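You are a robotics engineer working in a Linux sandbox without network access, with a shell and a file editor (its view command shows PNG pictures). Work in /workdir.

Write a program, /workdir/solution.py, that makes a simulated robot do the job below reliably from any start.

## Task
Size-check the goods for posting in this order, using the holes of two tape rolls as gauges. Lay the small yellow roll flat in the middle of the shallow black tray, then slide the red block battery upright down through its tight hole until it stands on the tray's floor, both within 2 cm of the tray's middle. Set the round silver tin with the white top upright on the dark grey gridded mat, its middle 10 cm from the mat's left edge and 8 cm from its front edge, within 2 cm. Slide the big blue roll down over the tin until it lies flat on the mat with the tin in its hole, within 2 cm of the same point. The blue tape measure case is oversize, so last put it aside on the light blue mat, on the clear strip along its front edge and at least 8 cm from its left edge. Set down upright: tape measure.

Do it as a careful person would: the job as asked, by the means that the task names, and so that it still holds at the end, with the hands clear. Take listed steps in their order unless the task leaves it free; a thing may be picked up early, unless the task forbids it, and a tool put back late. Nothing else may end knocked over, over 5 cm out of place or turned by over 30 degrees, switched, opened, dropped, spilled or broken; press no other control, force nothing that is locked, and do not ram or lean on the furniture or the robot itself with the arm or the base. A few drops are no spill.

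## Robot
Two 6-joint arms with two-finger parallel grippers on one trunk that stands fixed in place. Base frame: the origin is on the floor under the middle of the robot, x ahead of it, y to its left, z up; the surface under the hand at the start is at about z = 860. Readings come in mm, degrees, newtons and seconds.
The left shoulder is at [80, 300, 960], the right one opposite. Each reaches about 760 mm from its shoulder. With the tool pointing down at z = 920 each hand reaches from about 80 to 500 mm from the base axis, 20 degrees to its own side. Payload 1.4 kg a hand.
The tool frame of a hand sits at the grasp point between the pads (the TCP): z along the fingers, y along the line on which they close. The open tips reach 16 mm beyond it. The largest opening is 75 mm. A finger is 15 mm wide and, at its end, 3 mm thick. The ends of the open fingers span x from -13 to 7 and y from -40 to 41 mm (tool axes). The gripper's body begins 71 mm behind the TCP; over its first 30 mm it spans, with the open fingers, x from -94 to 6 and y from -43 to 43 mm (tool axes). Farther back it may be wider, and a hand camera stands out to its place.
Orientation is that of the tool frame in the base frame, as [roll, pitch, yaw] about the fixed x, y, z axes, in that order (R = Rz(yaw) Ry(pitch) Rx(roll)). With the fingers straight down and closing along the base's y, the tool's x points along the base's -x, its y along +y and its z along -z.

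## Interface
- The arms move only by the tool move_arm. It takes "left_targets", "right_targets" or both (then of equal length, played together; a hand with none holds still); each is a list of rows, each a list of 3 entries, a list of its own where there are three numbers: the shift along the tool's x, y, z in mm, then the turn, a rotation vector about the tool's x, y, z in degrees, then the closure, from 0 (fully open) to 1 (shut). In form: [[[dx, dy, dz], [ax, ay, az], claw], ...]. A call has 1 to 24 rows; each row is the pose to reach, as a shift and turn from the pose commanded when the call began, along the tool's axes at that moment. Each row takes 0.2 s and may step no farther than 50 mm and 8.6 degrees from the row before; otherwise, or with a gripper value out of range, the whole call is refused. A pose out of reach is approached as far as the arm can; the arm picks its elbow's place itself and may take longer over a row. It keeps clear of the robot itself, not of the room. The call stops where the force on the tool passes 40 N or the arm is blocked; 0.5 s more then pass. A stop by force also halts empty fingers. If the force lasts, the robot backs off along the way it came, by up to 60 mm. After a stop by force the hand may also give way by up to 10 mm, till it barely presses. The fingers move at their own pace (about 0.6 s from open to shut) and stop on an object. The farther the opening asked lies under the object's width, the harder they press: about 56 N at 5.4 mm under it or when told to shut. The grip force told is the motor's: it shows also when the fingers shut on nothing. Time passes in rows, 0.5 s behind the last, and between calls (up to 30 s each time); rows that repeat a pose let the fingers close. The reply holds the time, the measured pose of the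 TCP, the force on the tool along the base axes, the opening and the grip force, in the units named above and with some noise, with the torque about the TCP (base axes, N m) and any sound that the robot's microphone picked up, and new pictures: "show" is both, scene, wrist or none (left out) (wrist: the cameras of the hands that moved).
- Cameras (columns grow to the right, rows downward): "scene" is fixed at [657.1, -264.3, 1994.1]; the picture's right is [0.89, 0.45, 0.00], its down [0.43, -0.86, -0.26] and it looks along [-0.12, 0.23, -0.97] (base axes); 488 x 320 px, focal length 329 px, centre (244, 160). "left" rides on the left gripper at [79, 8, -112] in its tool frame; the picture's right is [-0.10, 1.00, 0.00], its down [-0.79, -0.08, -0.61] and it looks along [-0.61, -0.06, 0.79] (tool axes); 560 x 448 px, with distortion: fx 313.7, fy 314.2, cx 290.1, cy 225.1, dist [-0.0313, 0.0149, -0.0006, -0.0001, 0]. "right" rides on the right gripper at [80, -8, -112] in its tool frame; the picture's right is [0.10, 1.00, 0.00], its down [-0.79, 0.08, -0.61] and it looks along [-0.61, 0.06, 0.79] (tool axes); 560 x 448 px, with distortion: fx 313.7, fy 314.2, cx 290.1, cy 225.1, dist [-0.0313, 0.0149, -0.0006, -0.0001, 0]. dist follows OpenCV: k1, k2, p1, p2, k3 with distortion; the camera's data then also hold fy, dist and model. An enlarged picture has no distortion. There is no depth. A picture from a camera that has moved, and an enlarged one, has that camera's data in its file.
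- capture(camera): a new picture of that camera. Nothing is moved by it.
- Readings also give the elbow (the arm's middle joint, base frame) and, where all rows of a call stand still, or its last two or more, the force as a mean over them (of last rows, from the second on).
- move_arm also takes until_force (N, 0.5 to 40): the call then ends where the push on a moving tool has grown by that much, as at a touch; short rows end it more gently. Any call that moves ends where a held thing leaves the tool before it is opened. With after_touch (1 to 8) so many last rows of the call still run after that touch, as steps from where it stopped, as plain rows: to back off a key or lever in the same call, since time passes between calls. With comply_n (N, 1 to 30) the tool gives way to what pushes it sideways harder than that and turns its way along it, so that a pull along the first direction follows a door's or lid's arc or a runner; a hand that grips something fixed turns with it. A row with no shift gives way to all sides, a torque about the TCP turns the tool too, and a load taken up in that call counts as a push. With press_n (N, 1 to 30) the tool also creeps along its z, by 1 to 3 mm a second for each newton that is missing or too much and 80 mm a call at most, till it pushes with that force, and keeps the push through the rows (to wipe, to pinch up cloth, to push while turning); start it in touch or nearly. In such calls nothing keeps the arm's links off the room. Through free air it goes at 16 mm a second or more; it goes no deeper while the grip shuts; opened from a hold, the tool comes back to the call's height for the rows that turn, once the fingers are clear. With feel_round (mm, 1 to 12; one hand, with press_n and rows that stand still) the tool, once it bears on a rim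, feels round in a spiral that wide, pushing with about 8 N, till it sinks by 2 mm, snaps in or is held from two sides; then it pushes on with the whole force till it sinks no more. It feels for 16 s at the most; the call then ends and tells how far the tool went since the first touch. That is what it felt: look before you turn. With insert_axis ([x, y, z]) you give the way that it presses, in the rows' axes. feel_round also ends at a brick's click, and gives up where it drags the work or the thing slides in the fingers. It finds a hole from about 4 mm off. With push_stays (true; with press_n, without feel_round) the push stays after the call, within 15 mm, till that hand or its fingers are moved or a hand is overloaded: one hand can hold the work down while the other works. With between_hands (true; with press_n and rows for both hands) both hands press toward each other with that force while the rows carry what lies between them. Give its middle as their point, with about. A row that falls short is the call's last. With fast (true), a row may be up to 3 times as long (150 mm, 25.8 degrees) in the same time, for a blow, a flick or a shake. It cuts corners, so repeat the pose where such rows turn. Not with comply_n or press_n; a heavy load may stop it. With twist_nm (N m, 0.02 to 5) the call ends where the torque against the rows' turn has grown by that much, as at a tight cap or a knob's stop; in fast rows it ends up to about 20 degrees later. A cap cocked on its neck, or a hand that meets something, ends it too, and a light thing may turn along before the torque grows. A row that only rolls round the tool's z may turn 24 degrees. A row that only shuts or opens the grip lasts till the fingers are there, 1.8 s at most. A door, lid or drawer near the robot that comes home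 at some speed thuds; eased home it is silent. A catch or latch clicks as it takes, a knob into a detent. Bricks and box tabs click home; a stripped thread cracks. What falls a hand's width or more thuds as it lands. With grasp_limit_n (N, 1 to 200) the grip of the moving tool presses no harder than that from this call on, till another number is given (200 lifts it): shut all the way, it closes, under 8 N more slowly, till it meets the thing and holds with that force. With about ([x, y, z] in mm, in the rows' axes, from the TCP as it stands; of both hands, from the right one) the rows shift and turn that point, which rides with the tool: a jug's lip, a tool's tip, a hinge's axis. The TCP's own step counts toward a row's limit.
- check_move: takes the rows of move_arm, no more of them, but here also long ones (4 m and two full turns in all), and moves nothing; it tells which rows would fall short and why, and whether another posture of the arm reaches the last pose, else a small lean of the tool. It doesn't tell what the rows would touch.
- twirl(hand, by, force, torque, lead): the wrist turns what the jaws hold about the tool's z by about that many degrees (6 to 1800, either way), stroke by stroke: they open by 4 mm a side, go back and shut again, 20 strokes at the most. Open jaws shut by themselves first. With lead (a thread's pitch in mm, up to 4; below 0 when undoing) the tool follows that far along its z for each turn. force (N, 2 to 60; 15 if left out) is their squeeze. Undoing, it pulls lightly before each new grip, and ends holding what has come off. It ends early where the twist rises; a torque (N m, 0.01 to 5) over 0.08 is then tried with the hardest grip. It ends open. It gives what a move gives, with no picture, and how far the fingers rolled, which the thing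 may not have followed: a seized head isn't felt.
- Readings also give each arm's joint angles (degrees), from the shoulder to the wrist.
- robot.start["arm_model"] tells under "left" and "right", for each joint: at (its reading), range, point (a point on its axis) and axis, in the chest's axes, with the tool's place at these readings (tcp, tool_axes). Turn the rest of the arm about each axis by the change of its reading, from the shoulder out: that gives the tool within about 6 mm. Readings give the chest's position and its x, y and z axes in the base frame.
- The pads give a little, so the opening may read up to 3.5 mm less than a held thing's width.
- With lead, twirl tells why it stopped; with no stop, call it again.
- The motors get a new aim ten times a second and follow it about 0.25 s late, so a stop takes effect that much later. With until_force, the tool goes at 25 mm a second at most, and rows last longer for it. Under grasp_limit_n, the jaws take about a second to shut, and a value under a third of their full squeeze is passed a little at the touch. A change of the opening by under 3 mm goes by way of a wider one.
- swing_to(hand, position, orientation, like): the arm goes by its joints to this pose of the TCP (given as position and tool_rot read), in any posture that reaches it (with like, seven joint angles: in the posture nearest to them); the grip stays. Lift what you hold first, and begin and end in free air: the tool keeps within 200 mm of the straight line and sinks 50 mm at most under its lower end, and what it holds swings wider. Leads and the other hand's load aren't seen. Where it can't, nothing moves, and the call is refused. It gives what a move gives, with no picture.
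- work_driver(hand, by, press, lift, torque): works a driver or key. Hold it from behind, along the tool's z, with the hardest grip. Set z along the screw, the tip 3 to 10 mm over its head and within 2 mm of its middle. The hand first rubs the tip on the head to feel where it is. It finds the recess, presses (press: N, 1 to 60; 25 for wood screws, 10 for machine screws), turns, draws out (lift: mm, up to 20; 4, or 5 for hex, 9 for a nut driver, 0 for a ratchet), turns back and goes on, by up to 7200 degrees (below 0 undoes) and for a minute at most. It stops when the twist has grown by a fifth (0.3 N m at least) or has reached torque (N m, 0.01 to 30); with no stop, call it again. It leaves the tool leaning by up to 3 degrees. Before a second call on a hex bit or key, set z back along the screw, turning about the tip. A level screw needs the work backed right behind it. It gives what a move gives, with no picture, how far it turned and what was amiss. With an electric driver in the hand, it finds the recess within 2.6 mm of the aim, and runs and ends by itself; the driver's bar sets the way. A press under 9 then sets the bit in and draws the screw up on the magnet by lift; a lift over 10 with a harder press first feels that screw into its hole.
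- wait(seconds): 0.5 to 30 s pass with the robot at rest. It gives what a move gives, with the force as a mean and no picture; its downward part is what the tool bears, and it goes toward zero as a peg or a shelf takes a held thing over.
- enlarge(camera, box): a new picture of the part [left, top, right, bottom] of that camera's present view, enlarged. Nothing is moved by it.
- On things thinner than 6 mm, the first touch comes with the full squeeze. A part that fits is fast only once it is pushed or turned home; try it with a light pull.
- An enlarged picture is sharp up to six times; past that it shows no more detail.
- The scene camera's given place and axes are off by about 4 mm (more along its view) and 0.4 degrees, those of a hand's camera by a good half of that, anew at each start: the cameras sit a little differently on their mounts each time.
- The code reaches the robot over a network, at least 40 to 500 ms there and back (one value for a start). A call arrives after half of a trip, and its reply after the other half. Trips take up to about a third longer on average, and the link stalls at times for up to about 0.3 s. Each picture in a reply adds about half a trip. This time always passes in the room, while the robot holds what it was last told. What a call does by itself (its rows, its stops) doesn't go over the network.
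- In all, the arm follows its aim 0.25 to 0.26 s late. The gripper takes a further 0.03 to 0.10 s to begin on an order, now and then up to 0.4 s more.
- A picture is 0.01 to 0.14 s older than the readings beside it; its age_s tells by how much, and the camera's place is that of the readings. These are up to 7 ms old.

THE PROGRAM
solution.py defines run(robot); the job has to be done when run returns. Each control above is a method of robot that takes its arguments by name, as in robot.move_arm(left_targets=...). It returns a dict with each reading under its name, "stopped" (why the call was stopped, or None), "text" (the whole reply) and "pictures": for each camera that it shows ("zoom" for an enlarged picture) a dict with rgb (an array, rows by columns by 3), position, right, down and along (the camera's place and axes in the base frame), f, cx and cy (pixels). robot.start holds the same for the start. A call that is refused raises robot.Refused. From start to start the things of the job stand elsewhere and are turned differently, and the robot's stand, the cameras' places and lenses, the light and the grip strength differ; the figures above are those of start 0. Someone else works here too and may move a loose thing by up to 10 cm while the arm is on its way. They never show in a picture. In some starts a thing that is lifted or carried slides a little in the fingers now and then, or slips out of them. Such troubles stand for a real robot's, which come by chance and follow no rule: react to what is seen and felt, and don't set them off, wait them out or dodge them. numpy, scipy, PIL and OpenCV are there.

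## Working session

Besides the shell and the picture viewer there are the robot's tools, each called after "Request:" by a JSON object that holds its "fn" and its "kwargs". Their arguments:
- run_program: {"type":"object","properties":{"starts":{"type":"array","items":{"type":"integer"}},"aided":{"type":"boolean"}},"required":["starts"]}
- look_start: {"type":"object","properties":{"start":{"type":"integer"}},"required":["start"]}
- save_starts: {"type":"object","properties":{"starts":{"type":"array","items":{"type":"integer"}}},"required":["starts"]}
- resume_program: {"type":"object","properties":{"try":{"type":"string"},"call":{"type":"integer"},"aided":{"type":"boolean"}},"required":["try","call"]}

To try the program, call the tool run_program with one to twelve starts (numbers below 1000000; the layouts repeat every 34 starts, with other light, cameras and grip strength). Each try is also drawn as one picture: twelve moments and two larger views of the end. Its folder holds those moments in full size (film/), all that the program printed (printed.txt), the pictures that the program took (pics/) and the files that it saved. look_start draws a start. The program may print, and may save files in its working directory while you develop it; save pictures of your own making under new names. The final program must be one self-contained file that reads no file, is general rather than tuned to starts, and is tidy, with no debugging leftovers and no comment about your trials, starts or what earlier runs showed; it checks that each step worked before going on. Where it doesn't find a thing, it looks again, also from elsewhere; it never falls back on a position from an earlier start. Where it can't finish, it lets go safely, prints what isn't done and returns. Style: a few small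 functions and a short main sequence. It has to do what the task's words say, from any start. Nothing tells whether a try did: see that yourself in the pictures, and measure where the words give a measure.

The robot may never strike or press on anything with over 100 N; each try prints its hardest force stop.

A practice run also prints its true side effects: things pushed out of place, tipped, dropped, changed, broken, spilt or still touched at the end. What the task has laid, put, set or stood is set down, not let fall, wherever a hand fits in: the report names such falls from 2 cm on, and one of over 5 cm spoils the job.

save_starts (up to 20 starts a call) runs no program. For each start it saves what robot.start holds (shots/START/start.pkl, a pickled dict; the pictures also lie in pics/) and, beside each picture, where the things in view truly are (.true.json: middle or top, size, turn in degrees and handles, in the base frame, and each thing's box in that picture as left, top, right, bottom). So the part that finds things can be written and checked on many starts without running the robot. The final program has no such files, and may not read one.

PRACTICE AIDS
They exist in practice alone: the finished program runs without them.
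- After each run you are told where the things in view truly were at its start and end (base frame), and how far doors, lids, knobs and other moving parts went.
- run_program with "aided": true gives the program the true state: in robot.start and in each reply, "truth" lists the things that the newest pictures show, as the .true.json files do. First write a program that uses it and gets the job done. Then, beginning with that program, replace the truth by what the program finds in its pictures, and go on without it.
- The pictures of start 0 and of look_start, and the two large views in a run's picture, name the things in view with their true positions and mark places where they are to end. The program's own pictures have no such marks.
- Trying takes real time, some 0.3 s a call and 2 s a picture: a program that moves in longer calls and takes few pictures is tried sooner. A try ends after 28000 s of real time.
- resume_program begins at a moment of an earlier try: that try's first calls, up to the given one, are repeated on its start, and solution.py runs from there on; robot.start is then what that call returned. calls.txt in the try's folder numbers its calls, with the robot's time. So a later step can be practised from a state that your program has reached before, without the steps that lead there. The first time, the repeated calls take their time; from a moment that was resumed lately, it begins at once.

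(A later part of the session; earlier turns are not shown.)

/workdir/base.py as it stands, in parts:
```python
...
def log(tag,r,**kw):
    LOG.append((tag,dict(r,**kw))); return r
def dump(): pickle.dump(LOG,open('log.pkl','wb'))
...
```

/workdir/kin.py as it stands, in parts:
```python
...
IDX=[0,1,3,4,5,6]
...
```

Request:
{"fn": "run_program", "kwargs": {"starts": [0,5,6], "aided": true}}

```text
start 0: the program ran to its end; ended at 148 s after 116 calls; force stops 0; side effects: none; picture: runs/005_start0/film.png
truly, at the start (base frame, mm): insulating tape middle [563.0, -150.0, 869.0], turned -162.0 degrees; antistatic tray top [530.0, -10.0, 863.0], turned -90.0 degrees; block battery middle [458.0, -341.0, 884.0], turned 90.0 degrees; alcohol pad tin middle [548.0, 353.0, 871.0], turned 97.0 degrees; gridded bench mat middle [844.0, 63.0, 861.0], turned -90.0 degrees; masking tape middle [532.0, 167.0, 872.0], turned 135.0 degrees; tape measure middle [546.0, -395.0, 893.0], turned -71.0 degrees; blue mat front top [677.0, -25.0, 864.0], turned -90.0 degrees; fine screwdriver middle [621.0, -376.0, 865.0], turned 92.0 degrees; fine screwdriver middle [638.0, -380.0, 865.0], turned 90.0 degrees; fine screwdriver middle [655.0, -384.0, 865.0], turned 88.0 degrees; antistatic tray middle [530.0, -10.0, 871.0], turned -90.0 degrees; solder reel middle [692.0, -405.0, 873.0], turned -90.0 degrees; green test board middle [735.0, -335.0, 865.0], turned -86.0 degrees; four-port controller board middle [726.0, 76.0, 882.0], turned -90.0 degrees; antistatic brush middle [640.0, 620.0, 868.0], turned 0.0 degrees
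truly, at the end (base frame, mm): insulating tape middle [563.0, -150.0, 869.0], turned -162.0 degrees; antistatic tray top [530.0, -10.0, 863.0], turned -90.0 degrees; block battery middle [458.0, -341.0, 884.0], turned 90.0 degrees; alcohol pad tin middle [548.0, 353.0, 871.0], turned 97.0 degrees; gridded bench mat middle [844.0, 63.0, 861.0], turned -90.0 degrees; masking tape middle [540.0, 249.0, 872.0], turned 132.0 degrees; tape measure middle [546.0, -395.0, 893.0], turned -71.0 degrees; blue mat front top [677.0, -25.0, 864.0], turned -90.0 degrees; cleaning cloth middle [468.0, 768.0, 861.0], its own corners [[382.0, 843.0, 861.0], [393.0, 686.0, 861.0], [550.0, 695.0, 861.0], [539.0, 852.0, 861.0]], 100% lying open
truly, parts that move: fan rotor turns from 0 (shut) to 360 (open) degrees: 0 at the start, 0 to 0 on the way, 0 at the end; fan push switch slides from 0 (shut) to 3 (open) mm: -0 at the start, -0 to -0 on the way, -0 at the end; disc hub turns from 0 (shut) to 360 (open) degrees: -0 at the start, -0 to -0 on the way, -0 at the end; reset lever turns from 0 (shut) to 22 (open) degrees: -0 at the start, -0 to -0 on the way, -0 at the end
 [480. -40. 956.] err [ 0.5 -1.4  1.3] dq [-0.1 -0.2 -0.   0.2 -0.1 -0.3] ik 0.0 [-1.2, -1.0, -1.0] 75.1 None 125.0
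fine right [480.  -40.  954.5] err [ 0.5 -1.1  2.8] dq [-0.1 -0.2 -0.4  0.5 -0.1 -0.3] ik 0.0 [0.1, -0.3, 0.8] 75.1 None 125.8
fine right [480. -40. 953.] err [ 0.9 -0.9  4.3] dq [-0.1 -0.1 -0.7  0.7 -0.1 -0.3] ik 0.0 [0.8, 1.5, 1.3] 75.1 None 126.7
fine right [480.  -40.  951.5] err [ 0.7 -1.   3.5] dq [-0.1 -0.2 -0.6  0.6 -0.1 -0.3] ik 0.0 [0.9, -0.2, 1.5] 75.1 None 127.7
fine right [480. -40. 950.] err [ 0.5 -0.8  3.4] dq [-0.1 -0.2 -0.6  0.7 -0.1 -0.3] ik 0.0 [2.7, 0.3, 1.4] 75.1 None 128.6
fine right [480.  -40.  948.5] err [ 0.2 -1.1  3.9] dq [-0.1 -0.2 -0.7  0.8  0.  -0.3] ik 0.0 [1.7, 0.8, 2.1] 75.1 None 129.5
fine right [480. -40. 947.] err [-0.2 -1.3  3. ] dq [-0.1 -0.2 -0.6  0.7 -0.1 -0.3] ik 0.0 [1.7, -0.3, 0.6] 75.1 None 130.4
fine right [480.  -40.  945.5] err [-0.3 -1.3  2.7] dq [-0.1 -0.2 -0.4  0.7  0.  -0.2] ik 0.0 [2.4, 1.4, 2.3] 75.1 None 131.3
fine right [480. -40. 944.] err [ 0.1 -1.1  4.2] dq [-0.1 -0.2 -0.7  0.9  0.  -0.2] ik 0.0 [1.0, 0.5, 1.7] 75.1 None 132.2
fine right [480.  -40.  942.5] err [ 1.  -0.6  5.5] dq [-0.1 -0.1 -0.9  0.8  0.  -0.2] ik 0.0 [1.8, 0.8, 1.9] 75.1 None 133.2
fine right [480. -40. 941.] err [ 0.  -1.   3.9] dq [-0.  -0.2 -0.6  0.8  0.  -0.2] ik 0.0 [2.6, 0.6, 1.3] 75.1 None 134.1
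fine right [480.  -40.  942.5] err [ 0.  -1.   2.4] dq [-0.  -0.2 -0.3  0.5  0.  -0.2] ik 0.0 [0.0, 0.8, 0.4] 75.1 None 135.0
fine right [480. -40. 944.] err [-0.1 -1.   1. ] dq [-0.  -0.2 -0.   0.2  0.  -0.2] ik 0.0 [-1.0, -1.1, -1.1] 75.1 None 135.9
fine right [480.  -40.  945.5] err [-0.2 -1.1 -0.5] dq [-0.  -0.2  0.3 -0.1  0.  -0.2] ik 0.0 [-2.0, -1.0, -2.0] 75.1 None 136.8
fine right [480. -40. 947.] err [-0.5 -1.6 -2.1] dq [-0.1 -0.2  0.6 -0.4 -0.1 -0.3] ik 0.0 [-2.9, -1.4, -1.5] 75.1 None 137.8
fine right [480.  -40.  948.5] err [-0.1 -1.1 -1.5] dq [-0.1 -0.1  0.6 -0.4 -0.1 -0.2] ik 0.0 [-2.0, -1.7, -1.5] 75.1 None 138.7
fine right [480. -40. 950.] err [-0.5 -1.1 -2.3] dq [-0.  -0.2  0.7 -0.3  0.  -0.2] ik 0.0 [-2.3, -1.7, -1.5] 75.1 None 139.6
go right [ 400. -300. 1000.] err [-0.3  2.9 -4.7] dq [ 0.4  0.5  0.4 -0.2 -0.1  0.4] ik 0.0 [-3.0, -0.2, -3.7] 75.1 None 142.5
go right [ 330. -480. 1000.] err [-1.5  1.9 -2.4] dq [ 0.3 -0.2  0.7 -0.1  0.3  0.1] ik 0.0 [2.1, -1.8, 0.1] 75.1 None 145.0
go right [ 150. -600. 1000.] err [0.4 0.2 0.1] dq [ 0.1 -0.3  0.2 -0.2  0.2  0.1] ik 0.0 [1.8, -2.4, 1.9] 75.1 None 147.5

start 5: the program ran to its end; ended at 141 s after 116 calls; force stops 0; side effects: none; picture: runs/005_start5/film.png
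truly, at the start (base frame, mm): insulating tape middle [532.0, -158.0, 869.0], turned -97.0 degrees; antistatic tray top [480.0, -10.0, 863.0], turned -90.0 degrees; block battery middle [442.0, -141.0, 884.0], turned -67.0 degrees; alcohol pad tin middle [483.0, 346.0, 871.0], turned -163.0 degrees; gridded bench mat middle [794.0, 63.0, 861.0], turned -90.0 degrees; masking tape middle [505.0, 195.0, 872.0], turned -6.0 degrees; tape measure middle [494.0, -372.0, 893.0], turned 113.0 degrees; blue mat front top [627.0, -25.0, 864.0], turned -90.0 degrees; fine screwdriver middle [571.0, -376.0, 865.0], turned 92.0 degrees; fine screwdriver middle [588.0, -380.0, 865.0], turned 90.0 degrees; fine screwdriver middle [605.0, -384.0, 865.0], turned 88.0 degrees; solder reel middle [642.0, -405.0, 873.0], turned -90.0 degrees; green test board middle [685.0, -335.0, 865.0], turned -86.0 degrees; antistatic tray middle [480.0, -10.0, 871.0], turned -90.0 degrees; four-port controller board middle [676.0, 76.0, 882.0], turned -90.0 degrees; iron cord middle [697.0, -524.0, 867.0]
truly, at the end (base frame, mm): insulating tape middle [532.0, -158.0, 869.0], turned -97.0 degrees; antistatic tray top [480.0, -10.0, 863.0], turned -90.0 degrees; block battery middle [442.0, -141.0, 884.0], turned -67.0 degrees; alcohol pad tin middle [483.0, 346.0, 871.0], turned -163.0 degrees; gridded bench mat middle [794.0, 63.0, 861.0], turned -90.0 degrees; masking tape middle [505.0, 195.0, 872.0], turned -6.0 degrees; tape measure middle [494.0, -372.0, 893.0], turned 113.0 degrees; blue mat front top [627.0, -25.0, 864.0], turned -90.0 degrees; cleaning cloth middle [418.0, 768.0, 861.0], its own corners [[332.0, 843.0, 861.0], [343.0, 686.0, 861.0], [500.0, 695.0, 861.0], [489.0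, 852.0, 861.0]], 100% lying open
truly, parts that move: fan rotor turns from 0 (shut) to 360 (open) degrees: 0 at the start, 0 to 0 on the way, 0 at the end; disc hub turns from 0 (shut) to 360 (open) degrees: -0 at the start, -0 to -0 on the way, -0 at the end; fan push switch slides from 0 (shut) to 3 (open) mm: -0 at the start, -0 to -0 on the way, -0 at the end; reset lever turns from 0 (shut) to 22 (open) degrees: -0 at the start, -0 to -0 on the way, -0 at the end
right [480. -40. 956.] err [-0.1 -2.  -0.7] dq [-0.2  0.2 -0.3  0.5 -0.1 -0.2] ik 0.0 [0.4, -0.9, 0.0] 75.1 None 119.6
fine right [480.  -40.  954.5] err [ 0.1 -1.8  0.9] dq [-0.2  0.2 -0.6  0.8 -0.1 -0.2] ik 0.0 [1.4, 0.2, 0.1] 75.1 None 120.5
fine right [480. -40. 953.] err [ 1.3 -1.4  2.3] dq [-0.2  0.2 -0.9  0.8 -0.1 -0.2] ik 0.0 [2.8, 0.3, 1.5] 75.1 None 121.3
fine right [480.  -40.  951.5] err [ 1.6 -1.   3.2] dq [-0.2  0.2 -0.9  0.7 -0.1 -0.2] ik 0.0 [5.8, 2.3, 3.2] 75.1 None 122.2
fine right [480. -40. 950.] err [ 1.1 -1.6  1.7] dq [-0.2  0.2 -0.7  0.7 -0.1 -0.2] ik 0.0 [1.9, 2.5, 1.2] 75.1 None 123.0
fine right [480.  -40.  948.5] err [ 1.1 -1.4  1.8] dq [-0.2  0.2 -0.7  0.6 -0.1 -0.2] ik 0.0 [2.5, 1.3, 1.9] 75.1 None 123.9
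fine right [480. -40. 947.] err [ 1.1 -1.   2.3] dq [-0.2  0.1 -0.7  0.6 -0.1 -0.2] ik 0.0 [0.0, -0.5, 1.1] 75.1 None 124.8
fine right [480.  -40.  945.5] err [ 1.3 -0.9  3.4] dq [-0.1  0.1 -0.9  0.8 -0.1 -0.2] ik 0.0 [2.2, 1.3, 0.9] 75.1 None 125.6
fine right [480. -40. 944.] err [ 1.5 -0.8  3.7] dq [-0.1  0.1 -1.   0.8 -0.1 -0.2] ik 0.0 [2.1, 0.8, 1.9] 75.1 None 126.5
fine right [480.  -40.  942.5] err [ 2.  -0.5  4.2] dq [-0.1  0.1 -1.1  0.7 -0.1 -0.2] ik 0.0 [2.2, 0.9, 1.6] 75.1 None 127.3
fine right [480. -40. 941.] err [ 2.1 -0.3  5.2] dq [-0.1  0.1 -1.3  1.  -0.1 -0.2] ik 0.1 [0.8, 0.9, 1.4] 75.1 None 128.2
fine right [480.  -40.  942.5] err [ 1.7 -0.1  3.7] dq [-0.1  0.1 -0.9  0.6 -0.1 -0.2] ik 0.0 [3.2, 1.0, 1.8] 75.1 None 129.1
fine right [480. -40. 944.] err [ 1.7 -0.2  2.1] dq [-0.1  0.1 -0.6  0.3 -0.1 -0.2] ik 0.0 [-0.2, -0.5, 0.3] 75.1 None 129.9
fine right [480.  -40.  945.5] err [ 1.2 -0.5  0.5] dq [-0.1  0.1 -0.3  0.1 -0.1 -0.2] ik 0.0 [-1.1, -1.9, -1.1] 75.1 None 130.8
fine right [480. -40. 947.] err [ 0.6 -0.5 -1.3] dq [-0.1  0.1  0.  -0.1 -0.1 -0.2] ik 0.0 [-2.1, -2.9, -1.6] 75.1 None 131.7
fine right [480.  -40.  948.5] err [ 0.1 -1.1 -2.4] dq [-0.1  0.2  0.2 -0.1 -0.1 -0.2] ik 0.0 [-1.2, -1.0, -1.2] 75.1 None 132.5
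fine right [480. -40. 950.] err [ 0.2 -0.7 -1.8] dq [-0.1  0.2  0.1 -0.  -0.1 -0.2] ik 0.0 [-5.5, -4.3, -2.6] 75.1 None 133.4
go right [ 400. -300. 1000.] err [ 1.1  1.4 -5.6] dq [ 0.2  0.8  0.4 -0.5  0.   0.3] ik 0.0 [-1.1, 0.6, -2.0] 75.1 None 136.3
go right [ 330. -480. 1000.] err [-1.1  0.  -0.8] dq [ 0.1 -0.1  0.2  0.   0.4  0. ] ik 0.0 [-1.5, 2.4, -1.3] 75.1 None 138.6
go right [ 150. -600. 1000.] err [0.  0.7 0.3] dq [ 0.1 -0.5  0.4 -0.4  0.   0.1] ik 0.0 [1.3, 0.3, -0.8] 75.1 None 141.0

start 6: the program ran to its end; ended at 144 s after 117 calls; force stops 0; side effects: none; picture: runs/005_start6/film.png
truly, at the start (base frame, mm): insulating tape middle [479.0, -156.0, 869.0], turned 114.0 degrees; antistatic tray top [480.0, -10.0, 863.0], turned -90.0 degrees; block battery middle [422.0, -249.0, 884.0], turned 174.0 degrees; alcohol pad tin middle [527.0, 353.0, 871.0], turned -124.0 degrees; gridded bench mat middle [794.0, 63.0, 861.0], turned -90.0 degrees; masking tape middle [488.0, 164.0, 872.0], turned 14.0 degrees; tape measure middle [508.0, -377.0, 893.0], turned -57.0 degrees; blue mat front top [627.0, -25.0, 864.0], turned -90.0 degrees; supply lead plug middle [638.0, 400.0, 863.0], turned -90.0 degrees; fine screwdriver middle [571.0, -376.0, 865.0], turned 92.0 degrees; fine screwdriver middle [588.0, -380.0, 865.0], turned 90.0 degrees; fine screwdriver middle [605.0, -384.0, 865.0], turned 88.0 degrees; antistatic tray middle [480.0, -10.0, 871.0], turned -90.0 degrees; four-port controller board middle [676.0, 76.0, 882.0], turned -90.0 degrees; solder reel middle [642.0, -405.0, 873.0], turned -90.0 degrees; antistatic brush middle [590.0, 620.0, 868.0], turned 0.0 degrees
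truly, at the end (base frame, mm): insulating tape middle [479.0, -156.0, 869.0], turned 114.0 degrees; antistatic tray top [480.0, -10.0, 863.0], turned -90.0 degrees; block battery middle [422.0, -249.0, 884.0], turned 174.0 degrees; alcohol pad tin middle [527.0, 353.0, 871.0], turned -124.0 degrees; gridded bench mat middle [794.0, 63.0, 861.0], turned -90.0 degrees; masking tape middle [488.0, 164.0, 872.0], turned 14.0 degrees; tape measure middle [508.0, -377.0, 893.0], turned -57.0 degrees; blue mat front top [627.0, -25.0, 864.0], turned -90.0 degrees; cleaning cloth middle [418.0, 768.0, 861.0], its own corners [[332.0, 843.0, 861.0], [343.0, 686.0, 861.0], [500.0, 695.0, 861.0], [489.0, 852.0, 861.0]], 100% lying open
truly, parts that move: reset lever turns from 0 (shut) to 22 (open) degrees: -0 at the start, -0 to -0 on the way, -0 at the end; fan rotor turns from 0 (shut) to 360 (open) degrees: 0 at the start, 0 to 0 on the way, 0 at the end; fan push switch slides from 0 (shut) to 3 (open) mm: -0 at the start, -0 to -0 on the way, -0 at the end; disc hub turns from 0 (shut) to 360 (open) degrees: -0 at the start, -0 to -0 on the way, -0 at the end
0. -40. 956.] err [ 0.6 -2.1  1.5] dq [-0.4 -0.2 -0.1  0.2 -0.3 -0.2] ik 0.0 [-0.8, -0.2, -0.2] 74.9 None 121.7
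fine right [480.  -40.  954.5] err [ 0.8 -1.9  3. ] dq [-0.4 -0.2 -0.4  0.5 -0.3 -0.2] ik 0.0 [0.5, 0.0, 1.1] 74.9 None 122.6
fine right [480. -40. 953.] err [ 1.1 -1.6  3.8] dq [-0.3 -0.2 -0.6  0.6 -0.3 -0.2] ik 0.0 [0.0, -1.3, 1.2] 74.9 None 123.5
fine right [480.  -40.  951.5] err [ 1.1 -1.5  4.5] dq [-0.3 -0.2 -0.7  0.7 -0.3 -0.2] ik 0.0 [1.5, -0.1, 1.8] 74.9 None 124.5
fine right [480. -40. 950.] err [ 1.2 -1.6  4.5] dq [-0.3 -0.2 -0.6  0.6 -0.3 -0.2] ik 0.0 [0.8, -0.1, 2.2] 74.9 None 125.3
fine right [480.  -40.  948.5] err [ 1.4 -1.3  4.8] dq [-0.3 -0.2 -0.8  0.6 -0.3 -0.2] ik 0.0 [1.7, -0.8, 2.0] 74.9 None 126.2
fine right [480. -40. 947.] err [ 0.8 -1.5  3.7] dq [-0.3 -0.2 -0.5  0.6 -0.3 -0.2] ik 0.0 [0.9, 0.4, 1.3] 74.9 None 127.1
fine right [480.  -40.  945.5] err [ 0.9 -1.5  4. ] dq [-0.3 -0.2 -0.5  0.5 -0.3 -0.2] ik 0.0 [1.0, 0.9, 1.1] 74.9 None 128.0
fine right [480. -40. 944.] err [ 1.2 -1.3  5.2] dq [-0.3 -0.2 -0.7  0.7 -0.3 -0.2] ik 0.0 [1.1, 0.0, 1.6] 74.9 None 128.8
fine right [480.  -40.  942.5] err [ 1.4 -1.2  6.1] dq [-0.3 -0.2 -0.9  0.8 -0.2 -0.2] ik 0.0 [1.3, 0.1, 2.3] 74.9 None 129.7
fine right [480. -40. 941.] err [ 1.2 -0.8  5.7] dq [-0.3 -0.2 -0.9  0.8 -0.2 -0.2] ik 0.1 [1.7, 0.6, 1.6] 74.9 None 130.6
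fine right [480.  -40.  942.5] err [ 1.3 -1.   4.2] dq [-0.3 -0.2 -0.6  0.5 -0.3 -0.2] ik 0.0 [-0.8, -1.2, 0.4] 74.9 None 131.5
fine right [480. -40. 944.] err [ 1.2 -0.8  2.7] dq [-0.3 -0.1 -0.2  0.1 -0.2 -0.1] ik 0.0 [-2.8, -3.0, -1.3] 74.9 None 132.3
fine right [480.  -40.  945.5] err [ 1.2 -1.   1.2] dq [-0.3 -0.1  0.1 -0.1 -0.3 -0.1] ik 0.0 [-2.8, -2.3, -1.3] 74.9 None 133.2
fine right [480. -40. 947.] err [ 0.6 -1.3  0.4] dq [-0.3 -0.1  0.1 -0.1 -0.2 -0.1] ik 0.0 [-4.1, -3.1, -2.1] 74.9 None 134.1
fine right [480.  -40.  948.5] err [ 0.2 -1.4 -0.7] dq [-0.3 -0.1  0.3 -0.2 -0.2 -0.1] ik 0.0 [-6.2, -4.4, -2.4] 74.9 None 135.0
fine right [480. -40. 950.] err [ 0.2 -1.6 -1.3] dq [-0.3 -0.1  0.5 -0.3 -0.3 -0.1] ik 0.0 [-3.4, -2.8, -2.1] 74.9 None 135.8
go right [ 400. -300. 1000.] err [-0.4  1.8 -2.9] dq [ 0.2  0.5  0.2 -0.  -0.1  0.2] ik 0.0 [-0.7, 0.2, -1.6] 74.9 None 138.7
go right [ 330. -480. 1000.] err [-3.5  0.8  0.3] dq [-0.1 -0.3  0.2  0.5  0.1 -0.1] ik 0.0 [-2.3, 2.6, -2.3] 74.9 None 141.0
go right [ 150. -600. 1000.] err [1.  2.  0.1] dq [ 0.3 -0.6  0.7 -0.4  0.1  0.2] ik 0.0 [-1.3, 3.6, -2.0] 74.9 None 143.5
```

```bash
cd /workdir; cat > vis.py <<'E'
import numpy as np, cv2
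from scipy.spatial.transform import Rotation as Rot
from scipy.optimize import least_squares
class Cam:
    def __init__(s,c):
        s.rgb=c['rgb']; s.p=np.array(c['position'],float)
        s.R=Rot.from_matrix(np.array([c['right'],c['down'],c['along']]).T).as_matrix()
        s.f=np.array([c['f'],c.get('fy',c['f'])]); s.c=np.array([c['cx'],c['cy']]); s.k=np.array(c.get('dist',np.zeros(5)))
    def moved(s,p,R):
        o=Cam.__new__(Cam); o.__dict__.update(s.__dict__); o.p=p;o.R=R; return o
    def project(s,P):
        d=(np.asarray(P,float)-s.p)@s.R
        z=np.maximum(d[...,2:],1e-3); u=d[...,:2]/z
        r2=np.minimum((u**2).sum(-1,keepdims=True),2.)
        return u*(1+s.k[0]*r2+s.k[1]*r2**2)*s.f+s.c-OFF
    def ray(s,U):
        d=(np.asarray(U,float)+OFF-s.c)/s.f; u=d
        for _ in range(4):
            r2=(u**2).sum(-1,keepdims=True); u=d/(1+s.k[0]*r2+s.k[1]*r2**2)
        return np.concatenate([u,np.ones_like(u[...,:1])],-1)@s.R.T
    def hit(s,U,z):
        d=s.ray(U); return s.p+d*((z-s.p[2])/d[...,2:])
OFF=0.5
X0,X1,Y0,Y1=280,900,-600,540
def grid(z,x0=X0,x1=X1,y0=Y0,y1=Y1,step=1.):
    X,Y=np.meshgrid(np.arange(x0,x1,step),np.arange(y0,y1,step),indexing='ij')
    return np.stack([X,Y,np.full_like(X,z,dtype=float)],-1)
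def sample(cam,P,img=None):
    U=cam.project(P).astype(np.float32); img=cam.rgb if img is None else img
    h,w=img.shape[:2]
    edge=np.minimum(np.minimum(U[...,0],w-1-U[...,0]),np.minimum(U[...,1],h-1-U[...,1]))
    return cv2.remap(img,U[...,0],U[...,1],cv2.INTER_LINEAR,borderMode=cv2.BORDER_REPLICATE),edge
def ortho(cams,z):
    P=grid(z); acc=np.zeros(P.shape,np.float32); W=np.zeros(P.shape[:2],np.float32)
    for c in cams:
        im,e=sample(c,P); w=np.clip(e-1,0,10)*(c.f[0]/1000)**6
        acc+=im*w[...,None]; W+=w
    return acc/np.maximum(W,1e-9)[...,None]
E
python3 - <<'E'
import pickle
from vis import *
out=[]
for st in (0,5):
    L=pickle.load(open(f'runs/005_start{st}/log.pkl','rb'))
    cams=[Cam(r['pictures'].get('zoom') or r['pictures']['scene']) for t,r in L if t in('tile','scene')]
    print(len(cams),[round(c.rgb.mean()) for c in cams])
    o=ortho(cams,860.)
    out.append(o[::-1,::-1,::-1].astype(np.uint8))
cv2.imwrite('v/a.png',np.vstack(out))
E
```

```text
9 [105, 91, 88, 117, 128, 120, 95, 108, 117]
9 [99, 99, 98, 96, 115, 93, 95, 102, 107]
```

View /workdir/v/a.png

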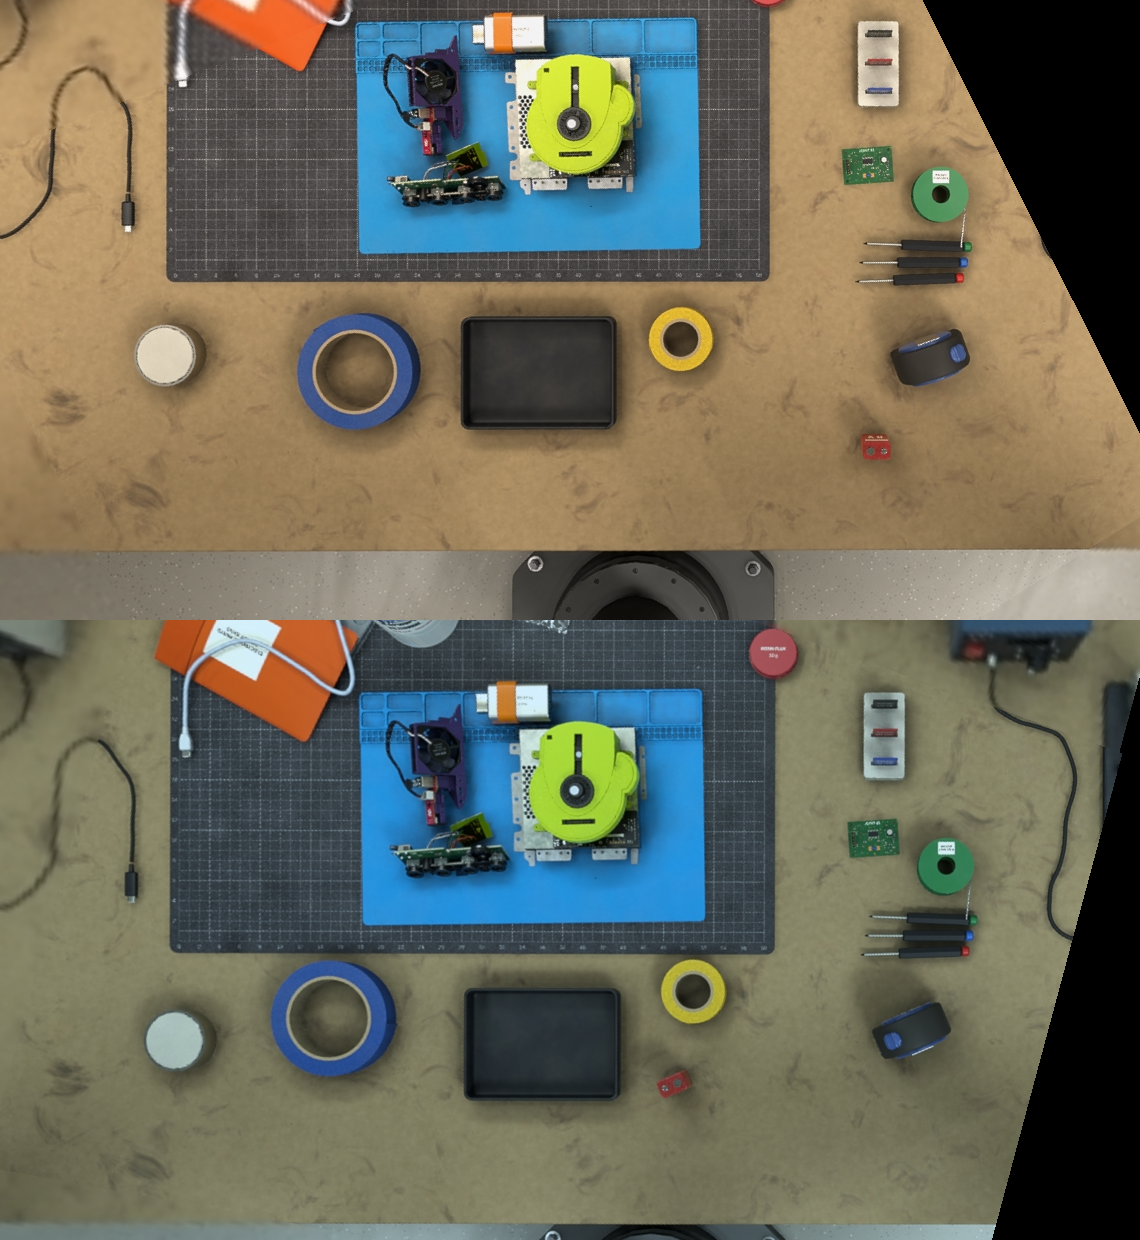

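```bash
cd /workdir; cat >> vis.py <<'E'
def hull_mask(cam,P,shape,grow=0):
    m=np.zeros(shape,np.uint8)
    cv2.fillConvexPoly(m,cv2.convexHull(np.round(cam.project(P)).astype(np.int32)),1)
    return cv2.dilate(m,np.ones((2*grow+1,)*2,np.uint8))>0
def finger_pts(w,sg):
    h=w/2
    return np.array([[x,sg*(h+t),z] for x,t,z in[(-13,0,16),(7,0,16),(7,3,16),(-13,3,16),(8,0,-20),(8,12,-20),(7,0,-62),(7,28,-55),(-60,0,-62),(-60,28,-55)]])
def hand_mask(cam,p,R,w):
    shape=cam.rgb.shape[:2]
    m=hull_mask(cam,np.array([[x,y,z] for x in(-94,8) for y in(-66,66) for z in(-52,-90)])@R.T+p,shape,5)
    for sg in(1,-1): m|=hull_mask(cam,finger_pts(w,sg)@R.T+p,shape,7)
    return m
def band(img,mask,s0=1.3,s1=6):
    g=np.log(img.astype(np.float32).mean(-1)+12); m=mask.astype(np.float32)
    bl=lambda s:cv2.GaussianBlur(g*m,(0,0),s)/(cv2.GaussianBlur(m,(0,0),s)+1e-4)
    d=(bl(s0)-bl(s1))*m
    return d/(np.abs(d)+.04)
def render(cam,bench,z=860.):
    h,w=cam.rgb.shape[:2]
    U=np.stack(np.meshgrid(np.arange(w),np.arange(h)),-1)
    d=cam.ray(U); ok=d[...,2]<-.2*np.linalg.norm(d,axis=-1)
    P=cam.p+d*((z-cam.p[2])/np.minimum(d[...,2:],-.01))
    mx,my=(P[...,1]-Y0).astype(np.float32),(P[...,0]-X0).astype(np.float32)
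    im=cv2.remap(bench[0],mx,my,cv2.INTER_LINEAR)
    ok&=cv2.remap(bench[1],mx,my,cv2.INTER_NEAREST)>0
    return im,ok,P
def matches(cam,free,bench,reach,half=18,step=16):
    im,ok,P=render(cam,bench)
    A=band(im,ok); Bm=np.pad(band(cam.rgb,free),reach)
    h,w=ok.shape; out=[]
    for v in range(half,h-half,step):
        for u in range(half,w-half,step):
            s=np.s_[v-half:v+half+1,u-half:u+half+1]
            if ok[s].mean()<.85 or free[s].mean()<.75: continue
            c=cv2.matchTemplate(Bm[v-half:v+half+1+2*reach,u-half:u+half+1+2*reach],A[s],cv2.TM_CCOEFF_NORMED)
            _,top,_,(a,b)=cv2.minMaxLoc(c)
            if top<.5 or min(a,b)==0 or max(a,b)==2*reach: continue
            da=(c[b,a+1]-c[b,a-1])/2/(2*top-c[b,a+1]-c[b,a-1]+1e-6); db=(c[b+1,a]-c[b-1,a])/2/(2*top-c[b+1,a]-c[b-1,a]+1e-6)
            out.append([*P[v,u],u+a+da-reach,v+b+db-reach,top])
    return np.array(out).reshape(-1,6)
def shifted(cam,x):
    return cam.moved(cam.p+x[:3],Rot.from_rotvec(np.radians(x[3:])).as_matrix()@cam.R)
def fit_pose(cam,M,rng,rounds):
    res=lambda x,m:(shifted(cam,x).project(m[:,:3])-m[:,3:5])
    x=np.zeros(6); r0=res(x,M)
    J=np.stack([res(e*.1,M)-r0 for e in np.eye(6)],-1)*10
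    prior=np.diag([1/15**2]*3+[1/4**2]*3)
    best=-1
    for _ in range(rounds):
        i=rng.choice(len(M),3,replace=False); Ji=J[i].reshape(-1,6)
        c=-np.linalg.solve(Ji.T@Ji+prior,Ji.T@r0[i].ravel())
        n=np.exp(-((r0+J@c)**2).sum(1)/18).sum()
        if n>best: best,x=n,c
    for sc in(4,2,1):
        for _ in range(3):
            r=res(x,M); wt=1/(1+(r**2).sum(1)/sc**2)**2
            H=np.einsum('n,nai,naj->ij',wt,J,J)+prior*.2
            x=x-np.linalg.solve(H,np.einsum('n,nai,na->i',wt,J,r)+.2*prior@x)
    e=np.linalg.norm(res(x,M),axis=1)
    return shifted(cam,x),e<1.5,np.sqrt(np.diag(np.linalg.inv(H)))
def locate(cam,free,bench,reaches=(48,8,4)):
    rng=np.random.default_rng(0)
    for reach in reaches:
        M=matches(cam,free,bench,reach,step=24 if reach>20 else 14)
        if len(M)<8: return None,M,None,None
        cam,inl,sd=fit_pose(cam,M,rng,300 if reach>20 else 30)
    return cam,M,inl,sd
E
cat > an1.py <<'E'
import pickle,sys,time
from vis import *
from kin import *
np.set_printoptions(suppress=True,precision=1,linewidth=170)
res={}
for st in (0,5,6):
    L=pickle.load(open(f'runs/005_start{st}/log.pkl','rb'))
    cams=[Cam(r['pictures'].get('zoom') or r['pictures']['scene']) for t,r in L if t in('tile','scene')]
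    o=ortho(cams,860.)
    ok=(o.sum(-1)>0).astype(np.uint8); ok[:(355 if st==0 else 305)-X0]=0
    bench=(o,ok); V=[]
    for t,r in L[1:]:
        s=r.get('side')
        if s and s in r.get('pictures',{}):
            c=Cam(r['pictures'][s]); p=np.array(r[s+'_position']); R=Rot.from_euler('xyz',r[s+'_tool_rot'],degrees=True).as_matrix()
            free=~hand_mask(c,p,R,r[s+'_width']); t0=time.time()
            c2,M,inl,sd=locate(c,free,bench)
            if c2 is None: print(st,s,'fail'); continue
            D=c2.R@c.R.T; pt=c2.p+D@(p-c.p)
            print(st,s,p,'n',len(M),inl.sum(),'dTCP',pt-p,'drot(tool)',np.degrees(Rot.from_matrix(R.T@D@R).as_rotvec()),'sd',sd[:3].max().round(2),sd[3:].max().round(2),'%.1fs'%(time.time()-t0))
            res.setdefault((st,s),[]).append((np.array(r[s+'_joint angles'])[IDX],r['qc'],p,R,pt,D@R,inl.sum()))
            im=c.rgb[:,:,::-1].copy(); im[~free]=im[~free]//2+40
            for m,k in zip(M,inl): cv2.circle(im,(int(m[3]),int(m[4])),2,(0,255,0) if k else (0,0,255),-1)
            V.append(im)
    if st==0: cv2.imwrite('v/b.png',cv2.resize(np.vstack([np.hstack([V[i] for i in j]) for j in((0,2,6),(12,14,16))]),None,fx=.8,fy=.8,interpolation=cv2.INTER_AREA))
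pickle.dump(res,open('res1.pkl','wb'))
E
python3 an1.py
```

```text
0 left [398.  300.2 999.6] n 463 434 dTCP [-3.3  9.8  4.5] drot(tool) [ 0.7 -2.3  1.1] sd 0.3 0.07 0.6s
0 left [397.3 201.7 969.1] n 384 367 dTCP [-3.1  6.4  2.5] drot(tool) [ 0.6 -2.2  1.2] sd 0.35 0.1 0.5s
0 left [460.  151.3 955.6] n 358 312 dTCP [-3.5  6.2  4.9] drot(tool) [ 0.4 -2.   1.3] sd 0.21 0.07 0.6s
0 left [478.9  12.  943. ] n 292 238 dTCP [-4.2  4.2  3.8] drot(tool) [ 0.1 -1.9  1.5] sd 0.24 0.08 0.6s
0 left [499.4  97.8 957. ] n 222 144 dTCP [-4.1  4.   5.4] drot(tool) [ 0.6 -1.5  1.5] sd 0.32 0.08 0.6s
0 left [595.2 249.3 960.7] n 213 148 dTCP [-6.2  8.   6.2] drot(tool) [ 1.  -2.   1.7] sd 0.47 0.11 0.5s
0 left [657.6 202.7 932.6] n 226 187 dTCP [-5.4 10.3  5.5] drot(tool) [ 0.4 -1.9  1.4] sd 0.25 0.08 0.5s
0 left [452.9 297.6 967.8] n 335 299 dTCP [-3.5  6.7  4.9] drot(tool) [ 1.8 -0.9  1. ] sd 0.26 0.06 0.6s
0 left [448.4 298.5 971.2] n 348 314 dTCP [-1.8  8.6  5.2] drot(tool) [-0.9 -2.1  1.9] sd 0.24 0.06 0.5s
0 left [452.  397.8 968.9] n 169 149 dTCP [-5.3 10.9  9.6] drot(tool) [ 0.9 -2.   1.5] sd 0.43 0.09 0.4s
0 left [420.  199.8 969.3] n 368 336 dTCP [-3.1  7.   5.3] drot(tool) [ 0.3 -2.2  1.3] sd 0.2 0.06 0.6s
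0 right [ 400.5 -301.5 1000.6] n 493 471 dTCP [ 0.2  4.8 -2.4] drot(tool) [ 0.7 -0.3 -2.9] sd 0.27 0.07 0.6s
0 right [ 402.  -200.2  971.2] n 402 388 dTCP [ 0.6  5.8 -2.4] drot(tool) [ 1.1 -0.3 -3. ] sd 0.35 0.1 0.5s
0 right [ 460.7 -149.9  958.1] n 443 403 dTCP [ 1.2  6.3 -2.3] drot(tool) [ 1.   0.1 -2.9] sd 0.21 0.06 0.6s
0 right [479.5 -12.1 942.1] n 285 191 dTCP [ 2.2  7.6 -2.5] drot(tool) [ 1.1  0.4 -3. ] sd 0.26 0.09 0.6s
0 right [498.9 -99.2 954.9] n 270 171 dTCP [ 1.3  9.2 -2.3] drot(tool) [ 0.9  0.8 -3.3] sd 0.37 0.1 0.5s
0 right [ 596.  -248.   962.1] n 246 171 dTCP [ 1.8  9.4 -1. ] drot(tool) [ 0.8  0.6 -3.3] sd 0.43 0.1 0.4s
0 right [ 660.  -202.   933.7] n 258 191 dTCP [ 1.6  7.9 -3.1] drot(tool) [ 1.6  0.4 -3.5] sd 0.29 0.08 0.4s
0 right [ 452.7 -298.6  968. ] n 475 446 dTCP [-1.2  6.4 -2.1] drot(tool) [ 0.2 -0.5 -3.1] sd 0.2 0.06 0.7s
0 right [ 450.  -300.3  970.8] n 409 372 dTCP [ 1.6  8.7 -1.8] drot(tool) [ 0.5  0.7 -3.1] sd 0.25 0.06 0.7s
0 right [ 451.  -397.5  968.4] n 225 203 dTCP [ 0.8  7.1 -1.6] drot(tool) [ 0.1  0.1 -2.8] sd 0.28 0.08 0.5s
0 right [ 421.  -201.9  970.3] n 447 414 dTCP [ 1.1  5.8 -1.5] drot(tool) [ 1.   0.  -2.9] sd 0.23 0.07 0.8s
5 left [ 399.3  300.7 1001. ] n 442 421 dTCP [-2.1  5.9 -0.8] drot(tool) [-0.7 -1.2 -2.3] sd 0.3 0.07 0.7s
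5 left [400.1 199.5 971.5] n 449 413 dTCP [-3.1  3.4 -2.3] drot(tool) [-0.9 -1.3 -2.2] sd 0.32 0.09 0.8s
5 left [460.6 150.1 957.7] n 288 214 dTCP [-1.6  1.8 -1.1] drot(tool) [-1.  -0.4 -2.3] sd 0.3 0.08 0.8s
5 left [479.   10.5 942.8] n 226 131 dTCP [-1.7  2.1 -4.2] drot(tool) [ 0.2 -0.2 -2.8] sd 0.44 0.12 0.7s
5 left [501.4  99.8 956. ] n 224 129 dTCP [-4.1  0.6 -2.6] drot(tool) [-0.8 -1.2 -1.8] sd 0.42 0.1 0.7s
5 left [597.8 247.8 961.8] n 276 200 dTCP [-2.2  2.4  0.9] drot(tool) [-0.1 -1.1 -2. ] sd 0.34 0.09 0.6s
5 left [657.5 203.4 932.8] n 199 173 dTCP [-1.6  4.1  0.3] drot(tool) [-0.6 -0.8 -2.2] sd 0.28 0.09 0.6s
5 left [453.2 296.6 967.6] n 389 361 dTCP [-0.1  5.1 -0.7] drot(tool) [ 0.2 -1.3 -2.2] sd 0.24 0.06 0.7s
5 left [449.4 299.4 971.2] n 404 332 dTCP [-3.6  3.3 -0.3] drot(tool) [-1.1 -0.3 -1.8] sd 0.25 0.07 0.8s
5 left [450.7 397.4 968.1] n 241 193 dTCP [-1.6  5.1  2.7] drot(tool) [-0.4 -0.8 -2.2] sd 0.41 0.08 0.5s
5 left [419.6 199.8 971. ] n 376 329 dTCP [-2.9  2.9 -0.2] drot(tool) [-0.9 -1.1 -2.1] sd 0.23 0.07 0.6s
5 right [ 397.2 -299.4 1001.5] n 445 411 dTCP [-7.2  2.3  2.5] drot(tool) [ 0.3 -2.7  2.6] sd 0.29 0.06 0.7s
5 right [ 398.8 -200.2  969.6] n 478 433 dTCP [-7.8  4.3  1.2] drot(tool) [ 0.3 -2.7  2.7] sd 0.34 0.09 0.8s
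5 right [ 460.9 -148.9  953.7] n 354 264 dTCP [-8.3  5.2  3.8] drot(tool) [ 0.5 -2.4  2.5] sd 0.24 0.06 0.8s
5 right [477.4 -12.9 940.9] n 213 129 dTCP [-9.2  6.4  1.5] drot(tool) [ 0.2 -2.1  3. ] sd 0.32 0.09 0.6s
5 right [499.9 -99.  957.2] n 269 141 dTCP [-10.6   7.4   2.7] drot(tool) [ 0.6 -2.4  2.1] sd 0.39 0.09 0.5s
5 right [ 594.  -248.3  962.1] n 247 182 dTCP [-8.9  7.   5.7] drot(tool) [ 0.7 -2.4  1.8] sd 0.47 0.1 0.5s
5 right [ 656. -203.  933.] n 253 192 dTCP [-9.1  3.4  4.8] drot(tool) [ 1.5 -2.1  1.6] sd 0.32 0.08 0.5s
5 right [ 452.9 -297.9  968.2] n 435 405 dTCP [-4.6  4.8  3.2] drot(tool) [-1.6 -1.8  2.9] sd 0.24 0.06 0.6s
5 right [ 448.5 -299.7  971.4] n 378 327 dTCP [-8.2  1.   3.5] drot(tool) [ 2.  -1.7  1.8] sd 0.27 0.07 0.7s
5 right [ 450.4 -398.5  968.1] n 176 148 dTCP [-8.8  0.7  6.8] drot(tool) [ 0.2 -2.4  2.2] sd 0.42 0.08 0.5s
5 right [ 418.9 -201.5  970.5] n 419 348 dTCP [-8.2  4.1  3.9] drot(tool) [ 0.7 -2.5  2.4] sd 0.23 0.06 0.7s
6 left [ 398.6  300.3 1001. ] n 490 460 dTCP [ 1.9 -1.8 -0.9] drot(tool) [1.8 0.2 0.2] sd 0.28 0.07 0.7s
6 left [399.4 200.4 972.8] n 442 423 dTCP [ 1.2 -0.7 -1.3] drot(tool) [1.8 0.2 0.2] sd 0.33 0.09 0.8s
6 left [460.4 150.4 957.1] n 316 248 dTCP [ 2.4  0.4 -3. ] drot(tool) [1.8 0.9 0.3] sd 0.24 0.07 0.8s
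6 left [479.2  13.  943.1] n 297 142 dTCP [ 3.1  2.1 -5.4] drot(tool) [2.  1.5 0.4] sd 0.33 0.1 0.6s
6 left [499.   98.4 955.4] n 229 119 dTCP [ 0.2 -1.  -6.1] drot(tool) [1.6 0.2 0.8] sd 0.42 0.1 0.6s
6 left [597.4 247.4 962. ] n 279 215 dTCP [ 1.6 -2.2 -4.8] drot(tool) [1.9 0.6 0.8] sd 0.33 0.08 0.4s
6 left [658.7 202.1 934.7] n 239 177 dTCP [ 2.8  2.  -5.6] drot(tool) [1.4 0.5 0.5] sd 0.26 0.09 0.5s
6 left [451.  297.5 966.6] n 453 413 dTCP [ 3.1 -4.1 -2.4] drot(tool) [1.3 1.6 0.6] sd 0.21 0.05 0.7s
6 left [450.  299.9 971.9] n 427 372 dTCP [ 2.1 -2.4 -1.2] drot(tool) [ 1.6 -0.8  0.5] sd 0.23 0.06 0.6s
6 left [450.6 397.9 966.3] n 274 225 dTCP [ 3.  -3.7 -2.3] drot(tool) [2.  0.2 0.5] sd 0.28 0.08 0.4s
6 left [418.7 201.  970.6] n 403 358 dTCP [ 1.5 -0.5 -1.8] drot(tool) [1.7 0.3 0.3] sd 0.23 0.07 0.6s
6 right [ 398.1 -300.4 1001.1] n 448 418 dTCP [ 2.3 -4.   5.8] drot(tool) [-1.  -2.7  2.5] sd 0.29 0.07 0.7s
6 right [ 398.4 -201.4  971.7] n 436 405 dTCP [ 2.1 -1.3  4.6] drot(tool) [-0.9 -2.7  2.4] sd 0.34 0.09 0.6s
6 right [ 460.6 -152.1  957.4] n 298 242 dTCP [ 0.3 -1.7  7.5] drot(tool) [-0.6 -2.4  2.4] sd 0.26 0.07 0.6s
6 right [480.3 -11.5 943.8] n 199 99 dTCP [-0.2 -1.7  5.6] drot(tool) [-0.8 -2.   2.8] sd 0.42 0.11 0.6s
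6 right [500.6 -99.4 956.2] n 285 152 dTCP [-1.6  0.2  6.5] drot(tool) [-0.3 -2.4  1.9] sd 0.42 0.09 0.6s
6 right [ 595.9 -249.   960.2] n 216 158 dTCP [-1.9  0.6  7.8] drot(tool) [-0.1 -2.6  1.5] sd 0.53 0.1 0.5s
6 right [ 656.7 -203.3  931.6] n 240 173 dTCP [-2.  -4.3  7.2] drot(tool) [ 0.3 -2.3  1.3] sd 0.35 0.09 0.4s
6 right [ 452.3 -297.2  967.5] n 483 445 dTCP [ 2.9 -0.9  6.1] drot(tool) [-2.5 -1.1  2.8] sd 0.21 0.06 0.6s
6 right [ 448.7 -299.2  970.8] n 311 274 dTCP [ 1.7 -4.6  7. ] drot(tool) [ 1.  -2.6  1.6] sd 0.29 0.07 0.6s
6 right [ 450.1 -397.3  969. ] n 216 185 dTCP [-1.9 -4.6 10.4] drot(tool) [-0.9 -2.5  2.1] sd 0.4 0.08 0.5s
6 right [ 419.  -200.6  971.1] n 361 303 dTCP [ 0.2 -1.9  7.1] drot(tool) [-0.5 -2.6  2.2] sd 0.26 0.07 0.7s
```

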